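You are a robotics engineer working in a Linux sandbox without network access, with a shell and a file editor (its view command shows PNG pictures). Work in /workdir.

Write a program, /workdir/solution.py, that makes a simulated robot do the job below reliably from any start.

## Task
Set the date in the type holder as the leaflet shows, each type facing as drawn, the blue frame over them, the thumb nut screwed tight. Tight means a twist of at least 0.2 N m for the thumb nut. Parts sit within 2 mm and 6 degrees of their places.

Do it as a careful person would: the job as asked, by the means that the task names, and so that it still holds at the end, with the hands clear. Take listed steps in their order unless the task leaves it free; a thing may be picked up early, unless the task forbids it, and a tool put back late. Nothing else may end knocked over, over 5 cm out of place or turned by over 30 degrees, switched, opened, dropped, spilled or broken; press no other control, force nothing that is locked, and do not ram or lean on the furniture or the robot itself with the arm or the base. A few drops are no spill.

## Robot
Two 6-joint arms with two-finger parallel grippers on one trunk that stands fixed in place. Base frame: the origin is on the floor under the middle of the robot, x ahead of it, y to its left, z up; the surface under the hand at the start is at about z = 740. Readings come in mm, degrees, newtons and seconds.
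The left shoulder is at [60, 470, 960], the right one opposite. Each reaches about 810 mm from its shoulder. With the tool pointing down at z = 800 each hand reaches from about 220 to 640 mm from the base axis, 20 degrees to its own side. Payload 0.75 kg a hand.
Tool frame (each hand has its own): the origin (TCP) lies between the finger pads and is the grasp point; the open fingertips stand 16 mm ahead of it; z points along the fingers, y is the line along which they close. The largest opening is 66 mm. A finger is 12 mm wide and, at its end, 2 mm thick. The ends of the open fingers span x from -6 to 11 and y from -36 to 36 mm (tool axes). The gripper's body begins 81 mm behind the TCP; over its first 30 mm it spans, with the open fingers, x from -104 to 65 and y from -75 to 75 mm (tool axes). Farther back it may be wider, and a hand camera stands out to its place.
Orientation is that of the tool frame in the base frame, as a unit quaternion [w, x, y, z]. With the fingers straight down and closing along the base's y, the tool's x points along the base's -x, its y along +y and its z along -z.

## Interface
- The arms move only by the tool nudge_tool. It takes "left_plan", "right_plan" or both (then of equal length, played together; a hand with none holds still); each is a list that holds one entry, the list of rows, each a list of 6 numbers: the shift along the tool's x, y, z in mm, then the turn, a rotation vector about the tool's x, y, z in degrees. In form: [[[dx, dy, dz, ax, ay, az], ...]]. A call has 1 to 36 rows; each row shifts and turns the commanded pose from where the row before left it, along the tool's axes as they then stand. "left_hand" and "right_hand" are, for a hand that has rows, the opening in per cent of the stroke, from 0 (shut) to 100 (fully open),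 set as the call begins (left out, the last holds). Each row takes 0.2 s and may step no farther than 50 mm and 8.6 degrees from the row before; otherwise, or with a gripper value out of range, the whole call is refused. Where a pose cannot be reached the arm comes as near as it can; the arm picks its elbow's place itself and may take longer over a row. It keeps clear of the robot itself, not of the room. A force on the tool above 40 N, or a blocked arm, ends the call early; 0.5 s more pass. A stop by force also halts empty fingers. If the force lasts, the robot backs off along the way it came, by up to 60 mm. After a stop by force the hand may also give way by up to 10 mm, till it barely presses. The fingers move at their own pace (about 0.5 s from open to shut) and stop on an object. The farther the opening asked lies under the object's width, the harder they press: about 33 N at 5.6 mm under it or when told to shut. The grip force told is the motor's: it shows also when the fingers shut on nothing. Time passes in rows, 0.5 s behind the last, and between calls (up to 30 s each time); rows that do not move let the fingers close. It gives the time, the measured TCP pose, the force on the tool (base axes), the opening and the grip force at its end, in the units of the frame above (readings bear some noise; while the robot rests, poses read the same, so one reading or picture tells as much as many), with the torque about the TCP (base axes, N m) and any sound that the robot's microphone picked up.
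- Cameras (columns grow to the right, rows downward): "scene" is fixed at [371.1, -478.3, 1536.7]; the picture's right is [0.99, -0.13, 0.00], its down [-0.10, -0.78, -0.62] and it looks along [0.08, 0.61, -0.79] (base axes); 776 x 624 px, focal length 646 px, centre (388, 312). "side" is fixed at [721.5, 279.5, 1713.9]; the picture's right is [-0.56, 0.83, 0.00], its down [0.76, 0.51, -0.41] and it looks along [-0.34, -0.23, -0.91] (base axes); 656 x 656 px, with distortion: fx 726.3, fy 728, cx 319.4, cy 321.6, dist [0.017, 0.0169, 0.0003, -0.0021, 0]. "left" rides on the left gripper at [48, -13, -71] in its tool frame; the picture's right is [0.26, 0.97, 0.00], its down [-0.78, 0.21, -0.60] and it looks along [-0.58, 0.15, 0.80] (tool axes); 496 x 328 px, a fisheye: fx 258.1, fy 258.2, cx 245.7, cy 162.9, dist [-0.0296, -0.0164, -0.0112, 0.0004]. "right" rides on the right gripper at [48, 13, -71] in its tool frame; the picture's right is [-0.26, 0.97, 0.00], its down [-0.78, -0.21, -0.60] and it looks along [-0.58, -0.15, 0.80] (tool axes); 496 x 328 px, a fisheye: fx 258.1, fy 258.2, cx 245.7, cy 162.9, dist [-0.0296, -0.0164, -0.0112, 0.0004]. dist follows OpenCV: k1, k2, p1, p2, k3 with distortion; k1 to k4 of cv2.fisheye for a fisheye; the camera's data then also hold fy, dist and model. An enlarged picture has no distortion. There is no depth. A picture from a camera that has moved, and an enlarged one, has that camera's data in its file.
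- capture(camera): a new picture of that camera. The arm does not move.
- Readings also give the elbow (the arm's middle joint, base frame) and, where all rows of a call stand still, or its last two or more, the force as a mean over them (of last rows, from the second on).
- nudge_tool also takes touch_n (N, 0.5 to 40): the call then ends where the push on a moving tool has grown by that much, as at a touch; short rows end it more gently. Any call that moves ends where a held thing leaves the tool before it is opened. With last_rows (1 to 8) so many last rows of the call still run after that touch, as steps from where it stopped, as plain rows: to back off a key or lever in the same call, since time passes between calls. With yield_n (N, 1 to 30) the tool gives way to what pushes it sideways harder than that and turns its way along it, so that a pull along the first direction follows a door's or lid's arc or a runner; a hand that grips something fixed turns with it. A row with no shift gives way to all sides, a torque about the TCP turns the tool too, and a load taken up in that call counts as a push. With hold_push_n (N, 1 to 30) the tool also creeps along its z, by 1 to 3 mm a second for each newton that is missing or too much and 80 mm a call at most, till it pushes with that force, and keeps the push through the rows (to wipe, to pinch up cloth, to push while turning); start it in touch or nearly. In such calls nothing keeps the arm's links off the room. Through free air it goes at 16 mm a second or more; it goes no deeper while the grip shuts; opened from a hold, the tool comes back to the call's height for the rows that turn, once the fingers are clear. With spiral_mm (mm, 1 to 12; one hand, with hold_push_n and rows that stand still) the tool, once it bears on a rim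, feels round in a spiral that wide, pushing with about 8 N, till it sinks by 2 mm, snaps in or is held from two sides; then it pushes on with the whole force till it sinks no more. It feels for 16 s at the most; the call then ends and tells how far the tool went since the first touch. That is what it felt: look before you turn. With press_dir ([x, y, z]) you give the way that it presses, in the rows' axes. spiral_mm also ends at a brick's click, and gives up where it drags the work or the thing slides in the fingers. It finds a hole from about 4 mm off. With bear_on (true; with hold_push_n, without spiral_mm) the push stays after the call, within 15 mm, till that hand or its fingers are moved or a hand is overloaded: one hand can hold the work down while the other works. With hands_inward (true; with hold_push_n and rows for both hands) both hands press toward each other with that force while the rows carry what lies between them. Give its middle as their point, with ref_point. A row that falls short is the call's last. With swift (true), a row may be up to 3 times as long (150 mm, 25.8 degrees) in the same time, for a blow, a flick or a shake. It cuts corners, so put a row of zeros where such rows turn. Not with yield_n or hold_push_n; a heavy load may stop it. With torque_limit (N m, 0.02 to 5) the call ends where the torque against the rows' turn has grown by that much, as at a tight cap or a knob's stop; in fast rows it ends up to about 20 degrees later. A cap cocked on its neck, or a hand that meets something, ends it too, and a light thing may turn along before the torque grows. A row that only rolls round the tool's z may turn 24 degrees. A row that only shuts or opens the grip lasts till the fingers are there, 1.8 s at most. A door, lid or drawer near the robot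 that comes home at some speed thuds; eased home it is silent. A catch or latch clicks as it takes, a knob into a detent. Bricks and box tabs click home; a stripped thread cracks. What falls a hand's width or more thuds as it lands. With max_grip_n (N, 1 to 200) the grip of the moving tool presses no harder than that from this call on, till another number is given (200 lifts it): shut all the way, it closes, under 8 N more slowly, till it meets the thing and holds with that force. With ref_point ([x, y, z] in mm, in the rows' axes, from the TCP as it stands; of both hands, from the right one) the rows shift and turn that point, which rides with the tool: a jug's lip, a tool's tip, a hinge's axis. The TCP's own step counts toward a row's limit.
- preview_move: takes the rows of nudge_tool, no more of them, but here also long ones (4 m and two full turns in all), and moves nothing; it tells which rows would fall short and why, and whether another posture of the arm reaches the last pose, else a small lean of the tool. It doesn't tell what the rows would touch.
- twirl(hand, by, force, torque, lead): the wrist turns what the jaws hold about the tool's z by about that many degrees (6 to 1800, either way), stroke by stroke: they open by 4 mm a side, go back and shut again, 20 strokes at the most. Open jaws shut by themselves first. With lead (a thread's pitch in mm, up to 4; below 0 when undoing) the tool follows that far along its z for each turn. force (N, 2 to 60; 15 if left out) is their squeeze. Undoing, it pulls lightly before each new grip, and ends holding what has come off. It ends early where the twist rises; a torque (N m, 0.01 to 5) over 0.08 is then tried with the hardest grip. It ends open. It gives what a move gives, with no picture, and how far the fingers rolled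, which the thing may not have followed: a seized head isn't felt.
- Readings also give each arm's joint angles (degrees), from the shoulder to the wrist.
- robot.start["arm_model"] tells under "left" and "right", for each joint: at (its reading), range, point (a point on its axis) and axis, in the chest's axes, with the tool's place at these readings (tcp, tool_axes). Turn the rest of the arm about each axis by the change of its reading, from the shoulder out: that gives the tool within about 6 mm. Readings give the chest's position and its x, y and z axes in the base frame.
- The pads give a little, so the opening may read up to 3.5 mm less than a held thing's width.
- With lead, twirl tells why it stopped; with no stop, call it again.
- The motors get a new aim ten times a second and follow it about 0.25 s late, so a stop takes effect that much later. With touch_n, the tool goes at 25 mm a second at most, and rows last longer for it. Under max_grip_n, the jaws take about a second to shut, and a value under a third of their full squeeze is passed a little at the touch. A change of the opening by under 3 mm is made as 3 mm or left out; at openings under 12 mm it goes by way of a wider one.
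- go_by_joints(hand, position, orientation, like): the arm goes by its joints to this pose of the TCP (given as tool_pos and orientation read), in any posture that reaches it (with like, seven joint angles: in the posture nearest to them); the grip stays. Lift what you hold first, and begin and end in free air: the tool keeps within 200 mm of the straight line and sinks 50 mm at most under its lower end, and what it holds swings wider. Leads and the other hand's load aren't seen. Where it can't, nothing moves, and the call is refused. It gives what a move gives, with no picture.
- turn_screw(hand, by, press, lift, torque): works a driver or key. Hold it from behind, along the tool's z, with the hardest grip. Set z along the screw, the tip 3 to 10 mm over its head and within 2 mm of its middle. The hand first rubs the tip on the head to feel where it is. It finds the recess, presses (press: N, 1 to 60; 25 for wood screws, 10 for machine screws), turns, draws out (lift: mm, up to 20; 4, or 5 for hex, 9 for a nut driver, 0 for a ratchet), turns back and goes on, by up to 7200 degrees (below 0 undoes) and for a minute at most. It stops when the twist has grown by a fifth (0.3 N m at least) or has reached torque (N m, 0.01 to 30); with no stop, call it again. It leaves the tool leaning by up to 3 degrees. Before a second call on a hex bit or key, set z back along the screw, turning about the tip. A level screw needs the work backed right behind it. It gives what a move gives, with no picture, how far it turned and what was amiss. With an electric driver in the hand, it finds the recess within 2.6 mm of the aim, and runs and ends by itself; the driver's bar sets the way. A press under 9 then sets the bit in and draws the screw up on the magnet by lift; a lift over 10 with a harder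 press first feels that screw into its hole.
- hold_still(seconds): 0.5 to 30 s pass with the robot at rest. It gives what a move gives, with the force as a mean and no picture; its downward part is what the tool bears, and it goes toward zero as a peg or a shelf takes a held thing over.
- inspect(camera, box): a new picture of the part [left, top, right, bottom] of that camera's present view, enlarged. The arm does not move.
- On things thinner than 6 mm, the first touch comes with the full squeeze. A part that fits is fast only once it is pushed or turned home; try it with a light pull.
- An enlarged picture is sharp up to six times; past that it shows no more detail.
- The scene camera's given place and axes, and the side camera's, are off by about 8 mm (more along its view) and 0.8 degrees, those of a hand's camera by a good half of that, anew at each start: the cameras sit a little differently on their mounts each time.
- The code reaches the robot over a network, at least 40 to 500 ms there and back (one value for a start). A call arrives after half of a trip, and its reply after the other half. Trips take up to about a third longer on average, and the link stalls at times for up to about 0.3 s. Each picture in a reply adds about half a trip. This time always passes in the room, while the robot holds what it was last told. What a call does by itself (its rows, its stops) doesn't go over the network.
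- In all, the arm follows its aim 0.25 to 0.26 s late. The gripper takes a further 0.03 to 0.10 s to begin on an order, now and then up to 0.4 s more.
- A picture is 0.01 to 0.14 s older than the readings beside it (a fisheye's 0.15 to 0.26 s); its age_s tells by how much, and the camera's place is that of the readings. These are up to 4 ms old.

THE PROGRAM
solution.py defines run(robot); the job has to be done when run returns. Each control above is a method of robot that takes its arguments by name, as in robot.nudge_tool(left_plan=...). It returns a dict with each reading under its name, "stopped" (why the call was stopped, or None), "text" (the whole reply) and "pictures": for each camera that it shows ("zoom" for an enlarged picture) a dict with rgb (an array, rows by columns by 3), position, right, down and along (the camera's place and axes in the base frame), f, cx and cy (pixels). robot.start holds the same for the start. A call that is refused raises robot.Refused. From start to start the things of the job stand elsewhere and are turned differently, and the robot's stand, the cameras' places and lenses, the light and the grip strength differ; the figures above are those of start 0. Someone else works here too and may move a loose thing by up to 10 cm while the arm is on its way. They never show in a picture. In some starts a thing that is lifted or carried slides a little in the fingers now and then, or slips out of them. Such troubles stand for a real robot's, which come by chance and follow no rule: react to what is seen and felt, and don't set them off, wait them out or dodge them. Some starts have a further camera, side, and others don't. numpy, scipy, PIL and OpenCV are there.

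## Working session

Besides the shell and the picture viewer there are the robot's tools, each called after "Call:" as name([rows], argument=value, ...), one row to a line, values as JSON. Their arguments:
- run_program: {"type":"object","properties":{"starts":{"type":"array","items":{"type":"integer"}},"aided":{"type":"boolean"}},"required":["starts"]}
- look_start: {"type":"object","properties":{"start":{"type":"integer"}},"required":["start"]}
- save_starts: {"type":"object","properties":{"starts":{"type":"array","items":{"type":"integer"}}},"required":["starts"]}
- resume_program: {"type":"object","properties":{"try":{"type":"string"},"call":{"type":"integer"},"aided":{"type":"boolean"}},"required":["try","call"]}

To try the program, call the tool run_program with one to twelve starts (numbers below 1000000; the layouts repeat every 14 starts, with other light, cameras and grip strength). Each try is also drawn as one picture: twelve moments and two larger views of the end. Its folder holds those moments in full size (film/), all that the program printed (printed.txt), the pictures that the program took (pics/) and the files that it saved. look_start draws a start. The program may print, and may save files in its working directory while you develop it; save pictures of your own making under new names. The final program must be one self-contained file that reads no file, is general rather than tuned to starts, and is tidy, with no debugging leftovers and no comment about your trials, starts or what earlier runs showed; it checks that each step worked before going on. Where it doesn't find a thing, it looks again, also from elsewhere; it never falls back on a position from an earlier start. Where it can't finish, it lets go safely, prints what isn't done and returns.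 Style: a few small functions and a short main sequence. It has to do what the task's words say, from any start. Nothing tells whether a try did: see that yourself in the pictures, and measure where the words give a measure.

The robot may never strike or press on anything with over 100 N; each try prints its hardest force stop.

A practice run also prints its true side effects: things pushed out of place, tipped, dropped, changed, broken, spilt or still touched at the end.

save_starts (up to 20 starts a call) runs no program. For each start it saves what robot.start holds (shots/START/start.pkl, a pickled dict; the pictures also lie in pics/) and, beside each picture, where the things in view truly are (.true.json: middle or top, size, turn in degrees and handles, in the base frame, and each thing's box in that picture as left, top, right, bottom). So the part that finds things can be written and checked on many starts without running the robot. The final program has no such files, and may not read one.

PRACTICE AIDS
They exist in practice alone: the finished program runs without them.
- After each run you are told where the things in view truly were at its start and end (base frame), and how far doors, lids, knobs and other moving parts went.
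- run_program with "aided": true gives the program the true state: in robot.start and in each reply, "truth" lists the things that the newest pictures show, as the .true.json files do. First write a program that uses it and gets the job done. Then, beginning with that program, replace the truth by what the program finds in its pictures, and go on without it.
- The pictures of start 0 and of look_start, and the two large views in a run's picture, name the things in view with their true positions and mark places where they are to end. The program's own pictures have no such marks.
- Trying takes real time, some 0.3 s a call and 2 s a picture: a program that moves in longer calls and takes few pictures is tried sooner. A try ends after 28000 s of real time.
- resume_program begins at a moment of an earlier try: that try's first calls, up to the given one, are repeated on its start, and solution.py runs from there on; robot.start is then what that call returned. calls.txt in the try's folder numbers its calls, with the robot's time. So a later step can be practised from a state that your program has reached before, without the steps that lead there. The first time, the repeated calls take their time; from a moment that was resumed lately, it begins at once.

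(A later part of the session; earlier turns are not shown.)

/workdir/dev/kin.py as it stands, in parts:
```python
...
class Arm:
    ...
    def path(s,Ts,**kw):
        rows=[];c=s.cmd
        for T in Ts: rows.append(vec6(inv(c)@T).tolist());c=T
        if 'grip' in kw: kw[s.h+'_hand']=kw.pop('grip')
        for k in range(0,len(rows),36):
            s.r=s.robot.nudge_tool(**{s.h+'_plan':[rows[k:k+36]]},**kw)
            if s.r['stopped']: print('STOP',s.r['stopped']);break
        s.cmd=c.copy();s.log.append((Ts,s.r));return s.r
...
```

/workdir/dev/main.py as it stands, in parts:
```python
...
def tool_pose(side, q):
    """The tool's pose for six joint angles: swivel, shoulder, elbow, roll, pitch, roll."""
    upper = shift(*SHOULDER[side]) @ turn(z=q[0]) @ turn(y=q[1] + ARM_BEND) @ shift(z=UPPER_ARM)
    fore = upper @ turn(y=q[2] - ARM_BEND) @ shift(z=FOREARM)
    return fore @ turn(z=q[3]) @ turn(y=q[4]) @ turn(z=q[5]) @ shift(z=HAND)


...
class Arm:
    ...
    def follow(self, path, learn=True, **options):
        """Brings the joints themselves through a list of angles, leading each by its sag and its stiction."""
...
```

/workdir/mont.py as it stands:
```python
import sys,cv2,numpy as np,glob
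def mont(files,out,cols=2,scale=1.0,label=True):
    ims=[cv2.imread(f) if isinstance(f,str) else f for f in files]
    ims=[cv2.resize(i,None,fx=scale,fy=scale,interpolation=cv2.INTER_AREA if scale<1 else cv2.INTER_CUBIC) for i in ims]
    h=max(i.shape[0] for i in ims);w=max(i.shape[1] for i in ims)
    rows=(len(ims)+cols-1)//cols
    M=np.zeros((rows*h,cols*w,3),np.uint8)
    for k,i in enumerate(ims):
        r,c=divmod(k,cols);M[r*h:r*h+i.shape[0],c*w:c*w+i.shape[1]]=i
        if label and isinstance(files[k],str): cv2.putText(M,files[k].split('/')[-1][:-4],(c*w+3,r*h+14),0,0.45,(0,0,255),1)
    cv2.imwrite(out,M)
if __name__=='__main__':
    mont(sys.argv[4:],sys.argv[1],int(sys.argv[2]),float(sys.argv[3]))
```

Call:
run_program(starts=[20,29])

```text
start 20: the program ran to its end; ended at 2417 s after 1345 calls; force stops 2, the hardest at 48 N; side effects: none; picture: runs/024_start20/film.png
truly, at the start (base frame, mm): type holder middle [417.0, 153.0, 761.0], turned -178.0 degrees; figure one type middle [438.0, 33.0, 755.0], turned -66.0 degrees; letter kay type middle [297.0, -36.0, 755.0], turned -87.0 degrees; figure two type middle [616.0, -165.0, 755.0], turned -132.0 degrees; figure seven type middle [336.0, -131.0, 755.0], turned -86.0 degrees; figure two type middle [553.0, 19.0, 755.0], turned 106.0 degrees; blue clamp frame middle [440.0, 383.0, 758.0], turned -96.0 degrees; thumb nut middle [512.0, 89.0, 746.0], turned 104.0 degrees; figure five type middle [476.0, -126.0, 763.0], turned -90.0 degrees; type board middle [505.0, -195.0, 744.0], turned -90.0 degrees; figure three type middle [534.0, -195.0, 763.0], turned -90.0 degrees; frame rest middle [440.0, 383.0, 748.0], turned -96.0 degrees; blue dosing cup middle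 [515.0, 570.0, 758.0], turned -90.0 degrees; steel hopper middle [625.0, 550.0, 786.0], turned -90.0 degrees; blue dosing cup middle [440.0, 615.0, 758.0], turned -90.0 degrees
truly, at the end (base frame, mm): type holder middle [469.0, 80.0, 761.0], turned 179.0 degrees; figure one type middle [437.0, 81.0, 767.0], turned 179.0 degrees; letter kay type middle [481.0, 81.0, 767.0], turned 179.0 degrees; figure two type middle [392.0, 82.0, 767.0], turned 179.0 degrees; figure seven type middle [410.0, 82.0, 767.0], turned 179.0 degrees; figure two type middle [456.0, 81.0, 767.0], turned 179.0 degrees; blue clamp frame middle [436.0, 81.0, 768.0], turned -1.0 degrees; thumb nut middle [349.0, 83.0, 776.0], turned -16.0 degrees; frame rest middle [440.0, 383.0, 748.0], turned -96.0 degrees
thumb nut: a part is not where it was
thumb nut: the hand did not come to rest over the holder
thumb nut: the left arm was stopped: stopped in row 3 (left hand): the force on the tool passed its limit at 48 N (the readings are from after the stop); the commanded pose is now the measured one
thumb nut: the part does not sit in its seat
thumb nut: a part was not found
thumb nut: a part was not found
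thumb nut: the left arm was stopped: stopped in row 6 (left hand): the force on the tool passed its limit at 40 N (the readings are from after the stop); the commanded pose is now the measured one
Not done: thumb nut, tightening the nut

start 29: the program ran to its end; ended at 1182 s after 614 calls; force stops 1, the hardest at 40 N; side effects: none; picture: runs/024_start29/film.png
truly, at the start (base frame, mm): type holder middle [341.0, 176.0, 761.0], turned 75.0 degrees; figure one type middle [517.0, -346.0, 748.0], turned 115.0 degrees; letter kay type middle [692.0, -298.0, 755.0], turned 157.0 degrees; figure two type middle [348.0, -372.0, 755.0], turned 0.0 degrees; figure seven type middle [435.0, -176.0, 760.0], turned -122.0 degrees; figure two type middle [291.0, -31.0, 755.0], turned -166.0 degrees; blue clamp frame middle [507.0, 304.0, 758.0], turned -86.0 degrees; thumb nut middle [540.0, 108.0, 746.0], turned -6.0 degrees; figure five type middle [481.0, -154.0, 763.0], turned -102.0 degrees; type board middle [496.0, -227.0, 744.0], turned -102.0 degrees; figure three type middle [524.0, -233.0, 763.0], turned -102.0 degrees; date type leaflet middle [719.0, -41.0, 873.0], turned -88.0 degrees; frame rest middle [507.0, 304.0, 748.0], turned -86.0 degrees
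truly, at the end (base frame, mm): type holder middle [334.0, 181.0, 761.0], turned 81.0 degrees; figure one type middle [338.0, 212.0, 767.0], turned 81.0 degrees; letter kay type middle [332.0, 169.0, 767.0], turned 81.0 degrees; figure two type middle [336.0, 193.0, 767.0], turned 81.0 degrees; figure seven type middle [342.0, 239.0, 767.0], turned 81.0 degrees; figure two type middle [346.0, 257.0, 767.0], turned 81.0 degrees; blue clamp frame middle [338.0, 213.0, 768.0], turned -99.0 degrees; thumb nut middle [352.0, 300.0, 776.0], turned 9.0 degrees
type K: a part is not where it was
type K: the right arm was stopped: stopped in row 6 (right hand): the force on the tool passed its limit at 40 N (the readings are from after the stop); the commanded pose is now the measured one
tightening the nut: a part is not where it was
The date is set, the frame is on and the nut is tight.
```

```bash
cd /workdir; grep -v " sight \| load \|examine\|hover\|set down\|press" runs/024_start29/log.txt | cut -c1-210
```

```text
[20] MOVE 0 fit TYPE 2 [270.  -38.2 754.5] left 24.50 0.00 19.30 [344.8 245.4 752.   -0.    0.   73.9]
[34] grip 19.40 19.30 [ 1.  -0.9  1.2  0.4 -0.  -0.2]
[55] seated [ 1.2 -0.2  0.8 -0.1 -2.  -0.2]
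[60] MOVE 1 set_down TYPE 7 [ 413.8 -183.4  760.2] right 39.91 34.39 15.40 [ 390.    0.  740.   -0.   -0. -160.]
[75] grip 15.60 15.40 [ 0.3  0.1 -0.2 -0.1 -0.   0.1]
[88] MOVE 1 fit TYPE 7 [393.9   1.  754.5] left 19.05 0.00 19.30 [339.8 227.6 752.   -0.    0.   73.9]
[105] grip 19.40 19.30 [ 0.1 -0.8  1.7  0.1  0.1 -0.1]
[124] seated [-0.1  0.2  1.1 -0.1 -0.3 -0.2]
[129] MOVE 2 set_down TYPE None [ 493.5 -356.3  748. ] right 66.39 40.00 19.30 [390.   0. 740.   0.   0. -80.]
[140] grip 19.40 19.30 [-1.5 -0.2  0.4 -0.2 -0.2  0.3]
[152] MOVE 2 fit TYPE 1 [396.4   5.3 754.5] left 21.67 0.00 19.30 [332.3 201.7 752.   -0.    0.   73.9]
[164] grip 19.20 19.30 [ 0.6  0.5  1.  -0.   0.1  0.1]
[181] seated [ 0.8  0.1  0.8  0.6 -1.9 -0.4]
[186] MOVE 3 set_down TYPE 2 [ 323.1 -384.2  754.5] right 33.80 0.00 19.30 [350. -20. 740.   0.   0.  60.]
[199] grip 19.40 19.30 [ 0.3  0.2  0.8 -0.5 -0.  -0. ]
[211] MOVE 3 fit TYPE 2 [356.7 -18.4 754.5] left 22.03 0.00 19.30 [327.1 183.8 752.   -0.    0.   73.9]
[226] grip 19.20 19.30 [-0.2 -0.4 -0.  -0.2 -0.3 -0.2]
[240] seated [-0.9 -0.6  1.5  0.4 -0.2 -0.3]
[252] MOVE 4 set_down TYPE K [ 677.6 -282.8  754.5] right 106.57 50.00 15.40 [ 390.    0.  740.   -0.   -0. -160.]
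[255] FAILED a part is not where it was
[260] MOVE 4 set_down TYPE K [ 587.7 -313.9  754.5] right 37.63 20.00 15.40 [ 390.    0.  740.   -0.   -0. -160.]
    nudge_tool time_s: 484.7 | right joints allow a turn about the tool's z of: [80.0, -270.0] | stops so far: 1, the hardest at 40 N | stopped in row 6 (right hand): the force on the tool passed its limit at 4
[275] FAILED the right arm was stopped: stopped in row 6 (right hand): the force on the tool passed its limit at 40 N (the readings are from after the stop); the commanded pose is now the measured one
[282] MOVE 4 set_down TYPE K [ 568.9 -286.7  754.5] right 28.64 10.00 19.30 [ 390.    0.  740.   -0.   -0. -160.]
[298] grip 19.40 19.30 [ 0.4 -0.1 -0.7 -0.   0.  -0.3]
[313] MOVE 4 fit TYPE K [411.1   8.4 754.5] left 18.22 0.00 19.30 [320.2 159.8 752.   -0.    0.   73.9]
[326] grip 19.40 19.30 [ 0.8  1.4  1.4 -0.2  0.2 -0. ]
[344] seated [-0.9  0.1  1.   0.4 -0.1 -0. ]
[348] MOVE 5 fit FRAME None [491.9 301.3 758.5] left 49.00 0.00 41.40 [332.5 202.5 765.   -0.    0.   73.9]
[364] grip 41.20 41.40 [ 0.6 -0.6 -0.1  0.  -0.2  0.2]
[398] seated [-0.3  0.8 -0.   0.2 -0.2 -0. ]
[406] MOVE 6 set_down NUT None [522.9 101.2 746. ] left 49.73 10.00 27 [ 450.  140.  740.   -0.   -0. -160.]
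[426] grip 26.00 27 [ 0.  -0.7 -0.9  0.3 -0.1  0.2]
[445] MOVE 6 fit NUT None [455.4 143.  746. ] left 12.00 0.00 27 [ 356.9  286.6  777.7   -0.    -0.  -136.1]
[458] grip 25.90 27 [-0.4  0.  -0.1 -0.  -0.1  0.2]
    nudge_tool time_s: 879.8 | left joints allow a turn about the tool's z of: [70.0, -280.0] | stops so far: 1, the hardest at 40 N | stopped in row 24 (left hand): the torque grew by the amount asked; the com
[512] seated [-0.9  0.8 -0.9 -1.5 -1.2 -5.6]
[520] MOVE 7 tighten shape None [322.8 171.8 760.5] left 0.00 0.00 27 [355.4 287.9 777.7  -0.    0.  134.3]
[526] FAILED a part is not where it was
[534] MOVE 7 tighten shape None [322.8 171.8 760.5] left 0.00 0.00 27 [355.4 287.8 777.7  -0.    0.   74.3]
[546] stroke 7.76 False False 0.20 25.30 135.37 [364.8 291.4 796.6] [-1.4, -1.3, 2.7]
[555] stroke 6.62 False False 0.13 25.20 145.74 [363.2 292.8 798. ] [-2.0, -1.6, 0.0]
[566] stroke 5.67 False False 0.03 25.20 157.15 [360.3 294.2 797.3] [1.3, 0.1, 0.2]
[578] stroke 4.90 False False 0.16 25.40 138.85 [355.8 294.4 794.1] [-0.5, -2.1, 4.0]
[587] stroke 3.56 False False 0.10 27.20 135.43 [354.2 295.2 794.6] [-2.7, 0.6, 3.4]
[594] stroke 2.57 False False 0.07 27.30 153.35 [352.4 296.5 791.2] [1.9, -2.3, 5.0]
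    nudge_tool time_s: 1147.2 | left joints allow a turn about the tool's z of: [50.0, -290.0] | stops so far: 1, the hardest at 40 N | stopped in row 34 (left hand): the torque grew by the amount asked; the co
[601] stroke 1.51 False True 0.29 25.20 121.10 [350.5 296.1 791.4] [0.0, -0.5, 0.8]
    nudge_tool time_s: 1166.5 | left joints allow a turn about the tool's z of: [320.0, -30.0] | stops so far: 1, the hardest at 40 N | stopped in row 8 (left hand): the torque grew by the amount asked; the com
[609] stroke 0.65 True True 0.01 25.20 -143.63 [350.2 300.1 792.4] [-0.1, 1.0, -0.6]
```

```bash
cd /workdir; grep -v " sight \| load \|examine\|hover\|set down\|press\| grip " runs/024_start20/log.txt | cut -c1-180
```

```text
[21] MOVE 0 set_down TYPE 2 [ 607.4 -154.6  754.5] right 27.06 20.00 19.30 [ 350.   20.  740.   -0.   -0. -100.]
[44] MOVE 0 fit TYPE 2 [350.9  15.6 754.5] left 5.20 0.00 19.30 [ 331.8  159.8  752.    -0.     0.  -177.4]
[78] seated [ 0.2  0.3  0.7 -0.2  0.   0.2]
[82] MOVE 1 fit TYPE 7 [ 327.7 -120.1  754.5] left 53.74 20.00 19.30 [ 350.3  160.6  752.    -0.     0.  -177.4]
[113] seated [-0.2 -0.2  0.3  0.7 -1.2  0.6]
[117] MOVE 2 fit TYPE 1 [429.3  43.6 754.5] left 14.85 0.00 19.30 [ 377.3  161.9  752.    -0.     0.  -177.4]
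[156] seated [ 1.2  0.1  0.6  0.  -3.1 -0.6]
[161] MOVE 3 set_down TYPE 2 [545.   29.6 754.5] left 40.51 30.00 19.30 [ 430.   40.  740.   -0.   -0. -160.]
[184] MOVE 3 fit TYPE 2 [428.3  35.1 754.5] left 19.05 0.00 19.30 [ 395.8  162.7  752.    -0.     0.  -177.4]
[216] seated [-0.4 -0.1  1.1  0.5 -0.9  0. ]
[220] MOVE 4 fit TYPE K [288.8 -25.5 754.5] left 24.50 0.00 19.30 [ 420.7  163.9  752.    -0.     0.  -177.4]
[251] seated [-0.8  0.1  1.5  0.2  0.2  0.2]
[255] MOVE 5 fit FRAME None [430.4 394.4 758.5] left 46.00 0.00 41.40 [ 376.2  161.9  765.    -0.     0.  -177.4]
[292] seated [ 1.7  0.3 -0.1 -1.2  0.1  0.1]
[297] MOVE 6 drag shape None [408.8 163.1 760.5] left 3.60 0.00 47.60 [ 406.3  161.7  740.    -0.     0.  -177.5]
[316] MOVE 6 drag shape None [416.2 159.1 760.5] left 3.60 0.00 47.60 [ 413.8  157.7  740.    -0.     0.  -177.6]
[337] MOVE 6 fit NUT None [503.8  99.2 746. ] left 24.81 0.00 27 [300.8 152.1 777.7   0.    0.  -88.5]
[343] FAILED a part is not where it was
[348] MOVE 6 fit NUT None [503.9  98.9 746. ] left 25.23 0.00 27 [300.8 152.1 777.7   0.    0.  -88.5]
[396] FAILED the hand did not come to rest over the holder
    nudge_tool time_s: 630.2 | left joints allow a turn about the tool's z of: [230.0, -110.0] | stops so far: 1, the hardest at 48 N | stopped in row 3 (left hand): the force on t
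[399] FAILED the left arm was stopped: stopped in row 3 (left hand): the force on the tool passed its limit at 48 N (the readings are from after the stop); the commanded pose is no
[418] MOVE 6 set_down NUT None [558.3  65.5 746. ] left 72.95 20.00 27 [450.  60. 740.   0.   0.  40.]
[453] MOVE 6 fit NUT None [451.7  59.3 746. ] left 18.62 0.00 27 [301.5 151.1 777.7   0.    0.  151.8]
[495] seated [ -1.3   1.   -6.2   3.8   5.8 -11. ]
[495] FAILED the part does not sit in its seat
[537] FAILED a part was not found
[580] FAILED a part was not found
[620] MOVE 6 drag shape None [421.9 154.9 760.5] left 4.02 0.00 47.60 [ 404.4  183.9  740.    -0.    -0.  -178.3]
[640] MOVE 6 drag shape None [420.7 158.6 760.5] left 3.60 0.00 47.60 [418.2 159.  740.    0.    0.  179.2]
[660] MOVE 6 drag shape None [427.1 155.1 760.5] left 3.60 0.00 47.60 [424.6 155.8 740.    0.    0.  178.8]
    nudge_tool time_s: 1096.6 | left joints allow a turn about the tool's z of: [30.0, -310.0] | stops so far: 2, the hardest at 48 N | stopped in row 6 (left hand): the force on t
[674] FAILED the left arm was stopped: stopped in row 6 (left hand): the force on the tool passed its limit at 40 N (the readings are from after the stop); the commanded pose is no
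[683] MOVE 6 drag shape None [430.1 153.4 760.5] left 3.60 0.00 47.60 [427.6 154.4 740.   -0.   -0.  178.2]
[704] MOVE 6 drag shape None [438.1 149.  760.5] left 3.60 0.00 47.60 [435.7 150.3 740.   -0.    0.  177.8]
[727] MOVE 6 drag shape None [446.1 144.5 760.5] left 3.60 0.00 47.60 [443.6 146.  740.   -0.   -0.  177.3]
[748] MOVE 6 drag shape None [454.6 139.3 760.5] left 3.60 0.00 47.60 [452.2 141.1 740.   -0.   -0.  176.7]
[772] MOVE 6 drag shape None [461.1 135.1 760.5] left 3.60 0.00 47.60 [398.6 137.2 740.   -0.   -0.  176.3]
[793] MOVE 6 drag shape None [445.6 142.9 760.5] left 3.60 0.00 47.60 [443.2 144.6 740.   -0.   -0.  177. ]
[813] MOVE 6 drag shape None [452.9 137.1 760.5] left 3.60 0.00 47.60 [420.5 109.3 740.   -0.    0.  176. ]
[834] MOVE 6 drag shape None [457.5 128.4 760.5] left 3.60 0.00 47.60 [425.  100.1 740.   -0.    0.  177. ]
[854] MOVE 6 drag shape None [460.8 122.3 760.5] left 3.60 0.00 47.60 [428.4  93.6 740.   -0.   -0.  177.8]
[875] MOVE 6 drag shape None [465.7 113.5 760.5] left 3.60 0.00 47.60 [433.2  83.8 740.   -0.   -0.  179.5]
[894] MOVE 6 drag shape None [470.4 105.  760.5] left 3.60 0.00 47.60 [ 468.   104.6  740.     0.     0.  -179.3]
[914] MOVE 6 drag shape None [480.2  98.2 760.5] left 3.60 0.00 47.60 [447.7  68.3 740.   -0.    0.  179.7]
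[934] MOVE 6 drag shape None [487.3  86.5 760.5] left 3.60 0.00 47.60 [ 454.8  116.2  740.     0.    -0.  -179.4]
[955] MOVE 6 drag shape None [478.9  99.9 760.5] left 3.60 0.00 47.60 [476.4 100.7 740.    0.    0.  178.5]
[975] MOVE 6 drag shape None [488.3  93.2 760.5] left 3.60 0.00 47.60 [455.8 124.5 740.   -0.    0.  177.9]
[995] MOVE 6 drag shape None [482.2 103.2 760.5] left 3.60 0.00 47.60 [449.8 135.4 740.   -0.    0.  176.1]
[1017] MOVE 6 drag shape None [474.5 114.9 760.5] left 3.60 0.00 47.60 [412.1 118.3 740.    0.    0.  174.1]
[1038] MOVE 6 drag shape None [460.2 122.4 760.5] left 3.60 0.00 47.60 [427.8  95.5 740.    0.    0.  174.5]
[1062] MOVE 6 drag shape None [464.1 115.2 760.5] left 3.60 0.00 47.60 [461.6 117.4 740.   -0.    0.  176. ]
[1084] MOVE 6 drag shape None [474.  107.9 760.5] left 3.60 0.00 47.60 [411.6 110.8 740.    0.    0.  174.9]
[1108] MOVE 6 drag shape None [460.4 115.8 760.5] left 3.60 0.00 47.60 [428.   88.4 740.   -0.    0.  175.4]
[1130] MOVE 6 drag shape None [465.6 106.  760.5] left 3.60 0.00 47.60 [433.2  77.8 740.   -0.    0.  176.9]
[1150] MOVE 6 drag shape None [472.4  93.7 760.5] left 3.60 0.00 47.60 [409.9  95.  740.   -0.    0.  177.9]
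[1172] MOVE 6 drag shape None [459.  101.6 760.5] left 3.60 0.00 47.60 [456.5 102.4 740.   -0.    0.  178.6]
[1194] MOVE 6 drag shape None [467.4  95.3 760.5] left 3.60 0.00 47.60 [404.9  96.5 740.   -0.    0.  177.9]
[1216] MOVE 6 drag shape None [454.2 103.8 760.5] left 3.60 0.00 47.60 [451.7 104.5 740.   -0.    0.  178.7]
[1237] MOVE 6 drag shape None [462.9  97.1 760.5] left 3.60 0.00 47.60 [430.4  68.3 740.   -0.    0.  177.8]
[1259] MOVE 6 drag shape None [469.   85.5 760.5] left 3.60 0.00 47.60 [406.5  85.9 740.    0.   -0.  179.2]
[1280] MOVE 6 drag shape None [455.4  93.5 760.5] left 3.60 0.00 47.60 [422.9  63.8 740.    0.   -0.  179.5]
[1301] MOVE 6 drag shape None [460.   84.6 760.5] left 3.60 0.00 47.60 [ 457.5   83.8  740.    -0.     0.  -178.5]
[1326] MOVE 6 drag shape None [467.7  78.4 760.5] left 3.60 0.00 47.60 [ 435.2  108.1  740.     0.    -0.  -179.3]
```

```bash
cd /workdir; awk -F'[][]' '$2>=337 && $2<=500' runs/024_start20/log.txt | cut -c1-150
```

```text
[337] examine 115 shape (0.92 0.92) None [ 387.   155.9  736.8   -0.6    1.  -178.5]
[337] MOVE 6 fit NUT None [503.8  99.2 746. ] left 24.81 0.00 27 [300.8 152.1 777.7   0.    0.  -88.5]
[341] sight 116 left NUT 0.84 gap 49.80 in tool [  4.7  -3.7 103.6] off [0. 0. 0.] [0. 0. 0.]
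[343] sight 117 left NUT 0.56 gap 49.80 in tool [-0.6  2.6 91.6] off [-20.7  17.    8.3] [-7.1 -8.  -0. ]
[343] FAILED a part is not where it was
[348] examine 118 NUT (0.77 0.76) None [502.8  99.7 735.2  -6.9  -5.   14.5]
[348] MOVE 6 fit NUT None [503.9  98.9 746. ] left 25.23 0.00 27 [300.8 152.1 777.7   0.    0.  -88.5]
[352] sight 119 left NUT 0.81 gap 49.80 in tool [ 5.3 -4.2 63.1] off [0. 0. 0.] [0. 0. 0.]
[354] sight 120 left NUT 0.76 gap 49.80 in tool [-6.1  1.3 19.9] off [-7.5 10.8  0.4] [-1.7  0.9  0. ]
[364] sight 121 left NUT 0.75 gap 42.90 in tool [-3.8  3.1 15.7] off [-7.9 10.5  1.7] [-1.6  1.2  0. ]
[370] grip 25.80 27 [ 6.4 -0.7  3.9  0.2  0.5  0.2]
[373] load 122 left NUT 0.92 gap 25.80 in tool [-6.4  0.4 16.5] off [-7.7 10.5  0.8] [-1.6  1.   0. ]
[373] sight 123 left shape 0.88 gap 25.80 in tool [-97.2  -9.6  59.7] off [-7.7 10.5  0.8] [-1.6  1.   0. ]
[378] hover 30 [ -6.4  -2.4 -23.   -0.7   2.    0.8] [  0.3   0.3 -30.6  -0.   -0.1  -0.1]
[379] load 124 left NUT 0.86 gap 25.50 in tool [-6.   0.6 15.7] off [-10.3  11.2   1. ] [-1.7  1.   1.5]
[379] sight 125 left shape 0.88 gap 25.50 in tool [-94.4   0.8  53.5] off [-10.3  11.2   1. ] [-1.7  1.   1.5]
[384] hover 30 [  0.1  -0.3 -29.8  -1.4   0.    0.5] [  1.1  -0.1 -29.5  -0.3   0.3  -0.7]
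[385] load 126 left NUT 0.86 gap 25.50 in tool [-5.9  0.6 15.6] off [-10.5  11.6   1. ] [-3.2  1.   1.6]
[385] sight 127 left shape 0.90 gap 25.50 in tool [-93.6   2.8  54.9] off [-10.5  11.6   1. ] [-3.2  1.   1.6]
[390] hover 30 [  0.5  -0.2 -29.6  -0.9  -0.2  -0.5] [  0.9   0.1 -29.   -0.4   0.5  -0.2]
[391] load 128 left NUT 0.87 gap 25.50 in tool [-5.9  0.5 15.5] off [-10.6  12.3   0.9] [-3.2  1.1  1.7]
[391] sight 129 left shape 0.88 gap 25.50 in tool [-93.2   2.1  55.8] off [-10.6  12.3   0.9] [-3.2  1.1  1.7]
[396] hover 30 [  0.5  -0.2 -29.4  -0.9   0.2  -0.9] [  0.9  -0.2 -29.4  -0.6   0.4  -0.3]
[396] FAILED the hand did not come to rest over the holder
[399] FAILED the left arm was stopped: stopped in row 3 (left hand): the force on the tool passed its limit at 48 N (the readings are from after the s
[404] load 130 left NUT 0.35 gap 25.20 in tool [-11.2   3.   13.5] off [-10.8  12.7   0.5] [-3.2  1.1  1.6]
[409] set down 7 104.00
[416] examine 131 shape (0.93 0.93) None [ 389.1  154.   739.6   -0.2    0.  -178.2]
[417] examine 132 NUT (0.79 0.77) None [559.5  64.5 744.1   1.1   0.3  18.9]
[418] MOVE 6 set_down NUT None [558.3  65.5 746. ] left 72.95 20.00 27 [450.  60. 740.   0.   0.  40.]
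[421] sight 133 left NUT 0.86 gap 50.10 in tool [-13.1  -1.3  93.8] off [0. 0. 0.] [0. 0. 0.]
[423] sight 134 left NUT 0.81 gap 50.10 in tool [-2.7 -1.5 46.1] off [-7.9 14.1  0.8] [-1.8  1.4  0. ]
[433] sight 135 left NUT 0.84 gap 42.30 in tool [-0.9  0.5 21.5] off [-7.3 14.2  1.4] [-1.7  1.8  0. ]
[439] grip 26.70 27 [ 2.2 -2.   0.6 -0.4  0.3  0.1]
[442] load 136 left NUT 0.78 gap 26.70 in tool [ 1.4  0.1 17.9] off [-7.6 14.8 -0. ] [-1.1  1.9  0. ]
[446] set down 7 0.99
[453] examine 137 NUT (0.83 0.82) None [454.   57.9 744.1  -3.6  -5.3  11.1]
[453] MOVE 6 fit NUT None [451.7  59.3 746. ] left 18.62 0.00 27 [301.5 151.1 777.7   0.    0.  151.8]
[456] sight 138 left NUT 0.82 gap 49.80 in tool [ 1.7 16.4 90.1] off [0. 0. 0.] [0. 0. 0.]
[458] sight 139 left NUT 0.67 gap 49.80 in tool [ 0.2  2.2 46.1] off [-7.3 12.4  1.1] [-0.9  1.7  0. ]
[462] sight 140 left NUT 0.69 gap 41.70 in tool [ 1.1 -0.6 22.7] off [-7.8 13.8  1.6] [-1.2  1.3 -0. ]
[468] grip 25.80 27 [ 0.6 -1.4  1.5  0.2  0.1 -0.1]
[471] load 141 left NUT 0.86 gap 25.80 in tool [ 0.1  0.4 18.4] off [-7.2 12.9  1.1] [-0.9  1.7  0. ]
[471] sight 142 left shape 0.88 gap 25.80 in tool [-92.1   1.1 101.5] off [-7.2 12.9  1.1] [-0.9  1.7  0. ]
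[472] hover 30 [ 2.9  3.1 15.7 -0.9 -0.8  0.2] [ 0.8 -0.1  1.1 -0.2 -0.1 -0.3]
[473] load 143 left NUT 0.82 gap 25.80 in tool [ 0.7  0.  17.5] off [-10.9  11.4   2.5] [-1.3  1.7  1.1]
[473] sight 144 left shape 0.85 gap 25.80 in tool [-87.    1.   87.6] off [-10.9  11.4   2.5] [-1.3  1.7  1.1]
[474] hover 30 [ 1.2  0.1  0.5  1.1  2.2 -1.3] [-0.  -1.1  0.6  0.2  0.1  0.1]
[475] load 145 left NUT 0.75 gap 25.80 in tool [ 1.1 -0.1 17.6] off [-11.2  12.    1. ] [-1.9  0.6  1.5]
[475] sight 146 left shape 0.84 gap 25.80 in tool [-87.   -3.8  85.1] off [-11.2  12.    1. ] [-1.9  0.6  1.5]
[480] hover 8 [ 0.9 -1.  21.7  3.6 -5.  -0.1] [ 0.7  0.2  0.9  0.2 -0.2 -0. ]
[481] load 147 left NUT 0.78 gap 25.50 in tool [ 1.1 -0.3 17. ] off [-11.6  12.6   0.2] [-2.   0.5  1.2]
[481] sight 148 left shape 0.83 gap 25.50 in tool [-81.4  -3.   72.6] off [-11.6  12.6   0.2] [-2.   0.5  1.2]
[484] hover 8 [ 0.2 -0.8  1.1  3.3  4.6 -0.4] [-0.6  0.1 -0.3  0.2  0.2 -0.1]
[485] load 149 left NUT 0.78 gap 25.50 in tool [ 0.9 -0.3 17.2] off [-10.7  13.7  -0.1] [-3.4  0.5  1.3]
[485] sight 150 left shape 0.85 gap 25.50 in tool [-84.   -6.6  67.3] off [-10.7  13.7  -0.1] [-3.4  0.5  1.3]
[488] hover 8 [-0.6  0.6 -0.5 -0.6  0.4 -0.1] [ 0.3  0.1 -0.3 -0.1 -0.2 -0.1]
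[489] press [-0.3 -0.1  0.4] [0. 0.] [ 0.1 -0.   0.3]
[495] sight 151 left shape 0.73 gap 34.50 in tool [ 66.3 -52.8  83.2] off [-11.1  13.   -0.1] [-2.5  0.8  1.4]
[495] sight 152 left NUT 0.76 gap 34.50 in tool [-0.6  2.1 49.3] off [-7.8 11.4 -0.6] [-1.2  1.7  1.5]
[495] seated [ -1.3   1.   -6.2   3.8   5.8 -11. ]
[495] FAILED the part does not sit in its seat
[499] examine 153 shape (0.92 0.91) None [ 389.2  154.1  739.7   -0.2   -0.  -178.3]
[500] examine 154 NUT (0.73 0.71) None [854.6  89.  764.4  63.5  69.8  73.9]
```

```bash
cd /workdir/runs/024_start20; python3 ../../mont.py ../../v/a.png 4 0.95 o116* o117* o120* o121* o122* o125* o129* o130* o149* o150* o152* o154*; sed -n '/^ *36[0-9]\|^ *37[0-9]/p' calls.txt | cut -c1-150 | head -20
```

```text
360 574.7 s nudge_tool
361 576.0 s nudge_tool
362 577.4 s nudge_tool
363 578.4 s nudge_tool
364 578.5 s inspect
365 579.4 s nudge_tool
366 580.2 s nudge_tool
367 580.9 s nudge_tool
368 581.7 s nudge_tool
369 582.5 s nudge_tool
370 584.2 s nudge_tool
371 586.4 s nudge_tool
372 591.2 s nudge_tool
373 591.3 s inspect
374 593.5 s nudge_tool
375 594.9 s nudge_tool
376 596.3 s nudge_tool
377 597.6 s nudge_tool
378 599.0 s nudge_tool
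379 599.1 s inspect
```

View /workdir/v/a.png

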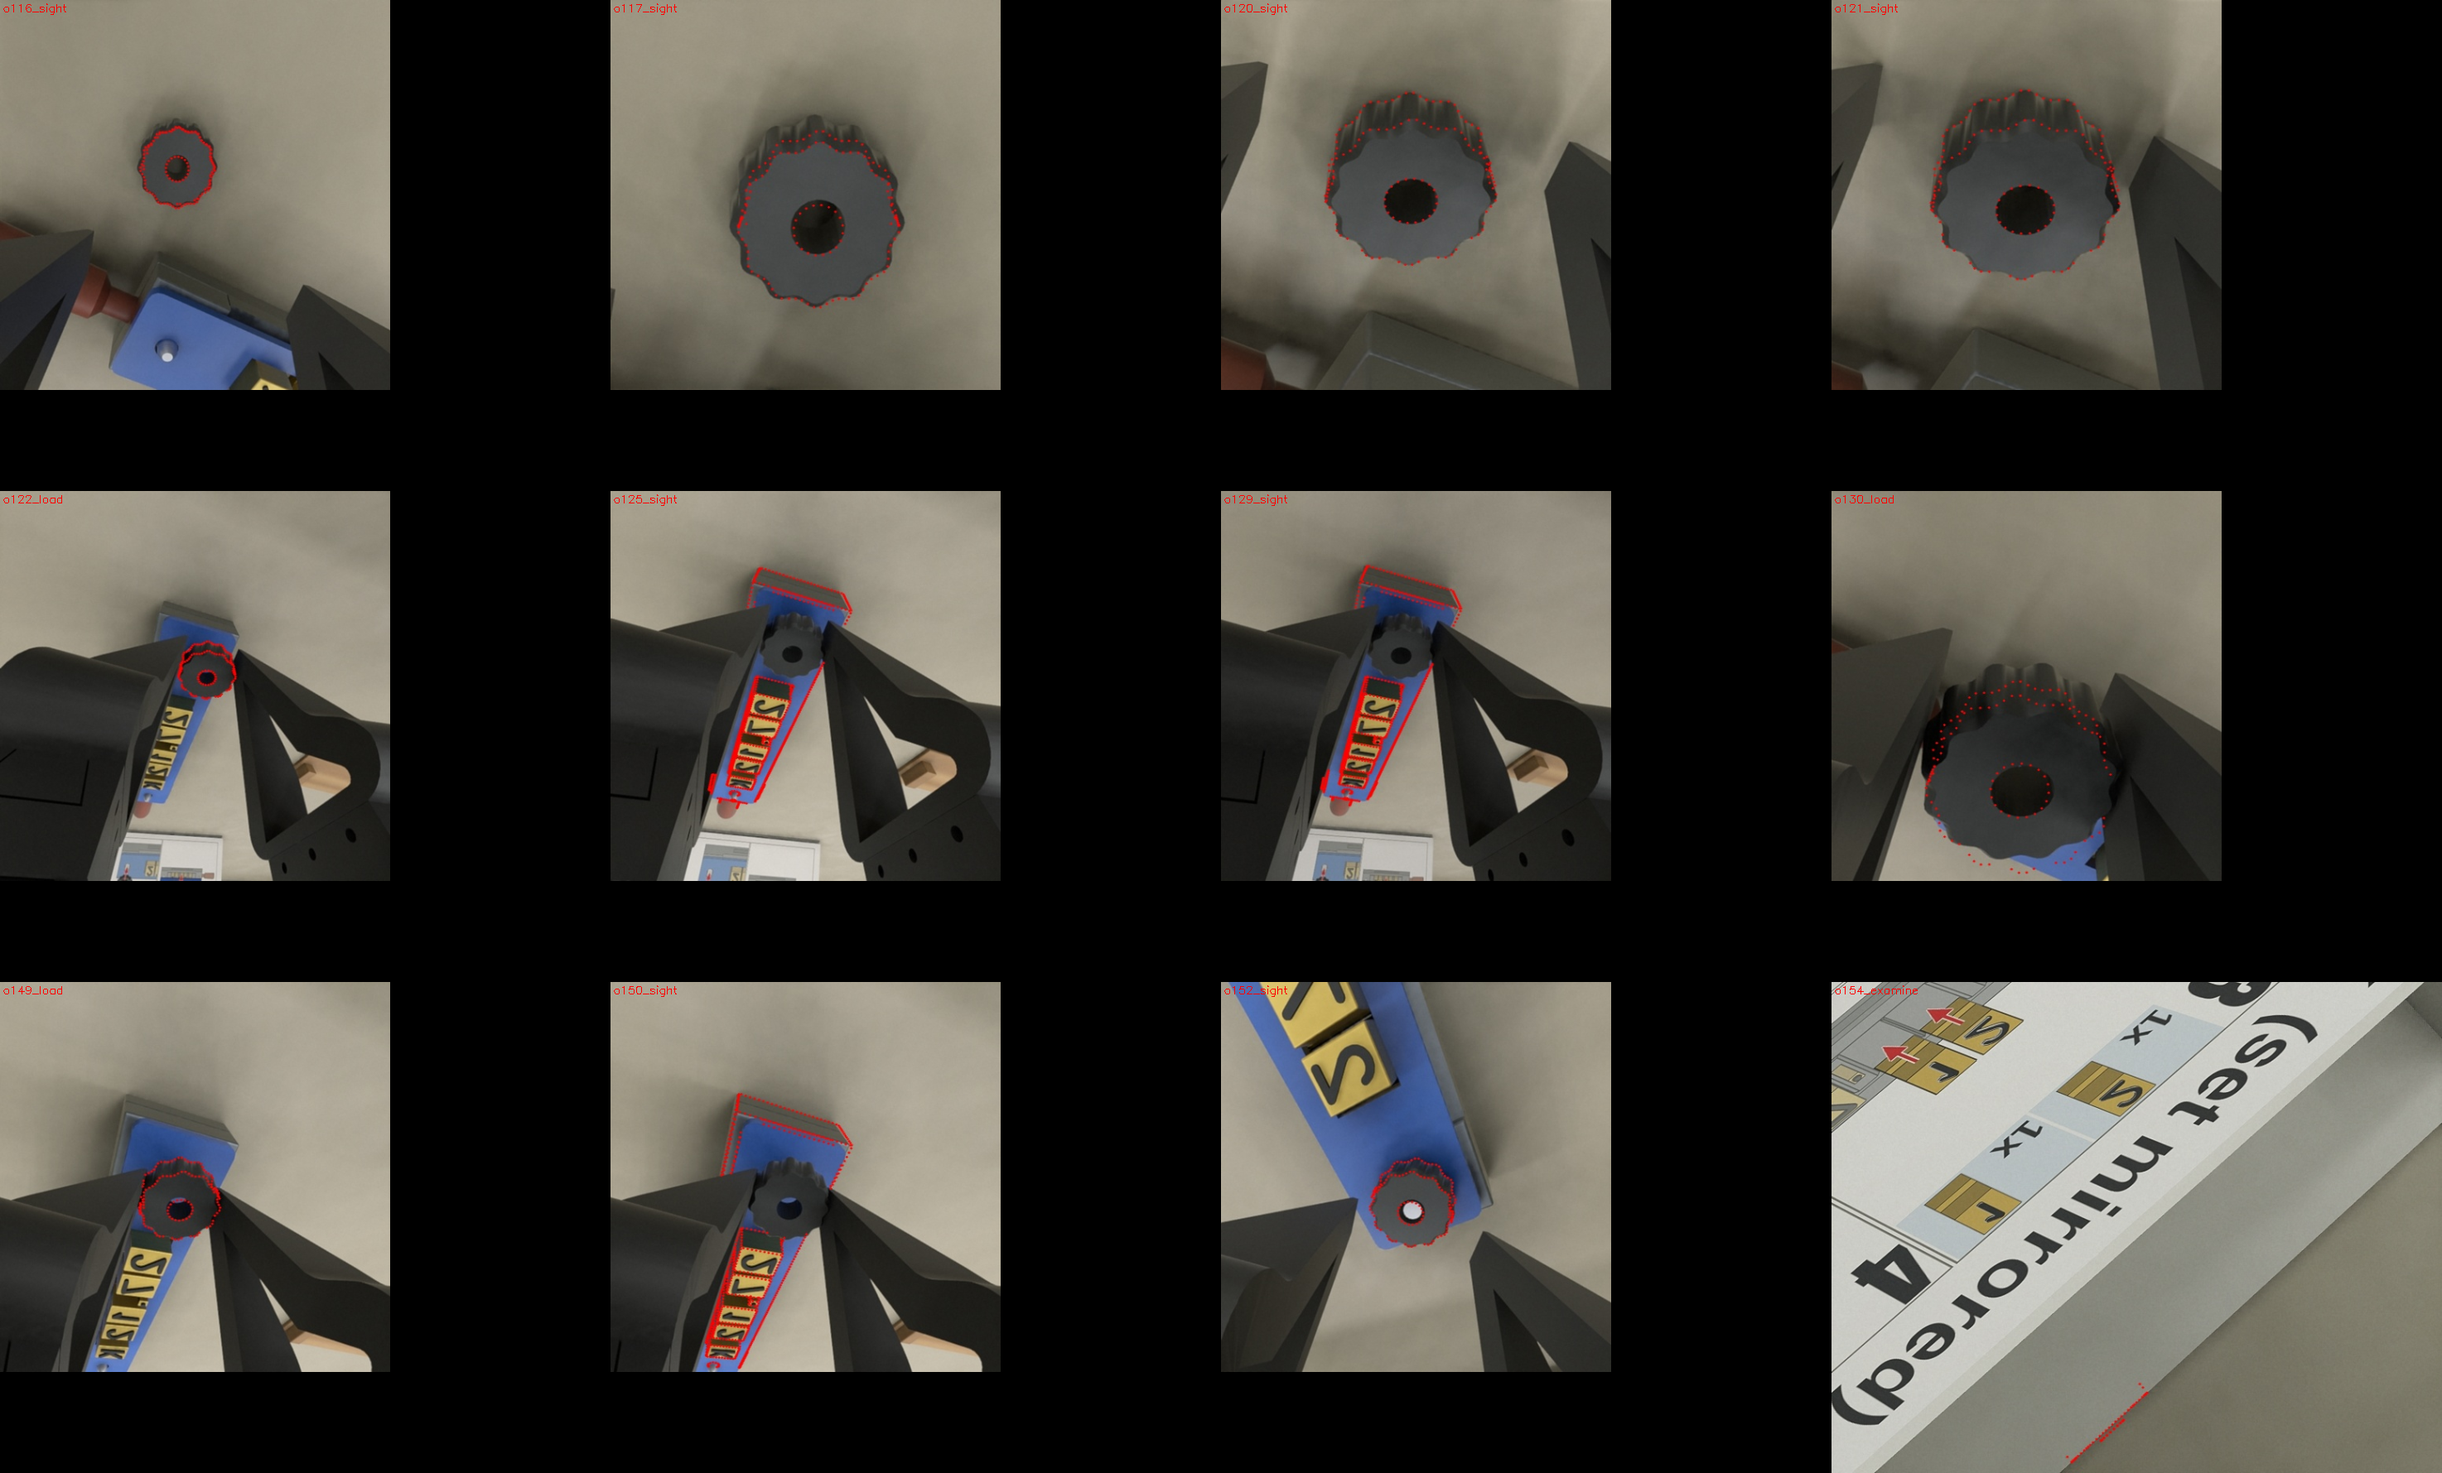

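```bash
cd /workdir; cat > dev/fl.py <<'EOF'
import sys,numpy as np
sys.path.insert(0,'/workdir/dev')
from main import tool_pose
np.set_printoptions(precision=1,suppress=True,linewidth=200)
D=np.loadtxt(sys.argv[1]+'/follow.txt');a,b=int(sys.argv[2]),int(sys.argv[3]);th=float(sys.argv[4]) if len(sys.argv)>4 else -1
for r in D:
    q0,want,aim,got,d=r[4:].reshape(5,6);s='left' if r[1] else 'right'
    if a<=r[0]<=b and np.abs(got-want).max()>th: print(int(r[0]),s[0],int(r[2]),int(r[3]),'want',tool_pose(s,want)[:3,3],'q5',round(want[5]),'miss',tool_pose(s,got)[:3,3]-tool_pose(s,want)[:3,3],'dq',got-want,'drift',d)
EOF
python3 dev/fl.py runs/024_start20 298 357; echo; python3 dev/fl.py runs/024_start29 0 1000 1.6
```

```text
299 l 1 29 want [375.3 161.6 835. ] q5 133 miss [-0.2 -1.1  0.6] dq [-0.1  0.  -0.2  0.   0.2  0. ] drift [-0.1  0.9 -0.9  0.2  0.4 -0.3]
301 l 1 6 want [383.2 151.5 789.7] q5 134 miss [-0.5 -0.2 -0.1] dq [-0.1  0.1 -0.2  0.1  0.3 -0.3] drift [-0.1  0.9 -0.9  0.2  0.4 -0.3]
304 l 1 1 want [383.  149.5 785.2] q5 134 miss [-0.   0.2 -0.3] dq [ 0.  -0.   0.1 -0.1 -0.2  0. ] drift [-0.2  0.9 -1.   0.2  0.4 -0.4]
305 l 1 4 want [383.  149.5 766.2] q5 134 miss [ 0.9 -1.3  1.5] dq [-0.1  0.  -0.4  0.2  0.4 -0.6] drift [-0.2  0.9 -0.9  0.2  0.4 -0.4]
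307 l 1 1 want [382.7 149.1 764.2] q5 132 miss [ 0.2  0.4 -0.1] dq [ 0.1  0.  -0.1 -0.3  0.1  0.1] drift [-0.2  0.9 -1.1  0.2  0.4 -0.5]
309 l 0 6 want [413.2 149.6 764.2] q5 135 miss [-21.   -3.8  -1.7] dq [-1.8 -0.4  1.2 -0.8  1.6 -0.5] drift [-0.2  1.  -1.1  0.2  0.4 -0.5]
312 l 1 6 want [393.1 144.8 792.7] q5 134 miss [-0.  -0.2 -0.3] dq [-0.   0.1 -0.  -0.  -0.  -0. ] drift [-0.2  1.  -1.1  0.2  0.4 -0.5]
313 l 1 6 want [393.1 144.6 839.2] q5 134 miss [ 0.5 -0.1 -0.9] dq [-0.   0.1  0.   0.1 -0.2  0.2] drift [-0.2  1.  -1.1  0.2  0.4 -0.5]
314 l 1 29 want [ 93.3 281.2 972.3] q5 0 miss [ 1.4 -1.3 -1.9] dq [ 0.4  0.2  0.3 -0.  -0.8  0.7] drift [-0.2  1.  -1.1  0.2  0.4 -0.5]
318 l 1 29 want [382.8 157.7 835. ] q5 134 miss [-0.9 -1.5  0.8] dq [-0.3 -0.1 -0.1  0.3  0.1 -0.5] drift [-0.1  1.1 -1.   0.2  0.4 -0.3]
320 l 1 6 want [390.4 146.4 790.9] q5 133 miss [0.6 0.1 0.8] dq [ 0.2 -0.  -0.2 -0.3  0.2  0. ] drift [-0.1  1.1 -1.   0.2  0.4 -0.4]
323 l 1 1 want [391.1 145.2 785.1] q5 133 miss [-0.  -0.4  1.7] dq [-0.2 -0.2 -0.1  0.4  0.3 -0.1] drift [-0.1  1.1 -1.1  0.2  0.4 -0.4]
324 l 1 5 want [391.1 145.2 766.1] q5 133 miss [-0.5  0.7  1.2] dq [-0.  -0.1 -0.1  0.1  0.5 -0.2] drift [-0.1  1.  -1.1  0.2  0.4 -0.4]
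326 l 1 1 want [390.  146.1 763.9] q5 133 miss [0.4 0.7 0.5] dq [ 0.1  0.  -0.2  0.1  0.4 -0.2] drift [-0.2  1.  -1.1  0.2  0.5 -0.4]
327 l 1 1 want [390.1 146.1 764.4] q5 133 miss [ 0.1  0.7 -0.1] dq [ 0.   0.  -0.   0.2  0.2  0.1] drift [-0.2  1.  -1.2  0.2  0.5 -0.5]
328 l 1 1 want [390.1 146.1 764.3] q5 133 miss [-0.   0.6  0.1] dq [ 0.  -0.1  0.1  0.1  0.   0.1] drift [-0.2  1.  -1.2  0.3  0.5 -0.5]
330 l 0 6 want [419.7 146.  764.6] q5 136 miss [-23.2  -3.7  -0.9] dq [-1.9 -0.6  1.4 -1.1  2.1 -0.1] drift [-0.2  1.  -1.2  0.3  0.5 -0.5]
333 l 1 6 want [398.1 141.7 793.7] q5 136 miss [-0.6  0.2 -2.1] dq [-0.   0.2  0.1 -0.  -0.1 -0.1] drift [-0.2  1.  -1.2  0.3  0.5 -0.5]
334 l 1 6 want [397.5 141.9 838.9] q5 136 miss [-0.8  0.6 -1.4] dq [-0.  -0.1  0.5  0.1 -0.5 -0.1] drift [-0.2  1.1 -1.2  0.3  0.5 -0.5]
335 l 1 30 want [ 93.3 281.2 972.3] q5 0 miss [-0.1 -2.2 -1.7] dq [ 0.   0.   0.3 -0.1 -1.1 -0.2] drift [-0.2  1.  -1.1  0.3  0.5 -0.5]
340 l 1 31 want [503.5 100.1 829.5] q5 -143 miss [ 1.7 -1.3  2.8] dq [ 0.   0.3 -1.1  0.   0.6  0. ] drift [-0.2  1.  -1.   0.3  0.4 -0.5]
342 l 1 8 want [511.1  94.2 848.6] q5 -144 miss [  3.7  -3.  -28.6] dq [ 0.1 -0.3  6.1 -0.2 -6.4  0.4] drift [-0.2  1.2 -1.1  0.3  0.5 -0.5]
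344 l 1 2 want [517.2  89.2 848.2] q5 -144 miss [  4.6  -3.3 -27. ] dq [ 0.   0.5  4.1  0.1 -5.5  0.1] drift [-0.1  1.  -1.   0.2  0.4 -0.4]
346 l 1 31 want [ 93.3 281.2 972.3] q5 0 miss [  3.1  -0.5 -34.2] dq [ 1.2  2.1  5.5 -0.4 -8.5  1.7] drift [-0.1  1.2 -0.8  0.2  0.4 -0.4]
351 l 1 32 want [503.7  99.9 829.5] q5 -144 miss [  2.9  -5.2 -27. ] dq [-0.1  2.9 -0.4 -0.2 -3.2  0.8] drift [ 0.   1.5 -0.6  0.2  0.3 -0.3]
353 l 1 3 want [511.2  89.  785.1] q5 -145 miss [  3.3  -6.  -26.9] dq [-0.1  4.  -2.8 -0.3 -2.   0.2] drift [-0.   1.5 -0.7  0.2  0.2 -0.2]
356 l 1 3 want [511.6  89.4 779.8] q5 -145 miss [  4.2  -6.2 -24.5] dq [-0.1  3.6 -2.4 -0.3 -2.4  0.1] drift [-0.   1.5 -0.9  0.2  0.2 -0.2]
357 l 1 4 want [511.6  89.4 779.8] q5 -145 miss [  3.3  -4.7 -24.6] dq [-0.   3.2 -1.6 -0.3 -2.5  0. ] drift [-0.1  1.5 -1.1  0.1  0.1 -0.1]

227 l 1 8 want [373.9 -16.2 836.2] q5 -111 miss [-1.7  2.7 -4.2] dq [-0.  -0.4  1.7  0.  -1.  -0.1] drift [ 0.   0.1  0.3 -0.1 -0.1  0.2]
268 r 1 3 want [ 601.2 -312.8  740.1] q5 95 miss [  6.6 -12.5  14.4] dq [-1.5 -1.6  0.5  0.6  0.3 -1.1] drift [ 0.2 -0.6  1.  -0.  -0.3  0.3]
277 r 1 5 want [ 612.6 -323.6  791.6] q5 98 miss [ -3.9   5.8 -15.1] dq [ 0.6  1.7 -0.3  0.2 -0.4 -0.7] drift [-1.  -1.5  0.9  0.2 -0.  -0.1]
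```

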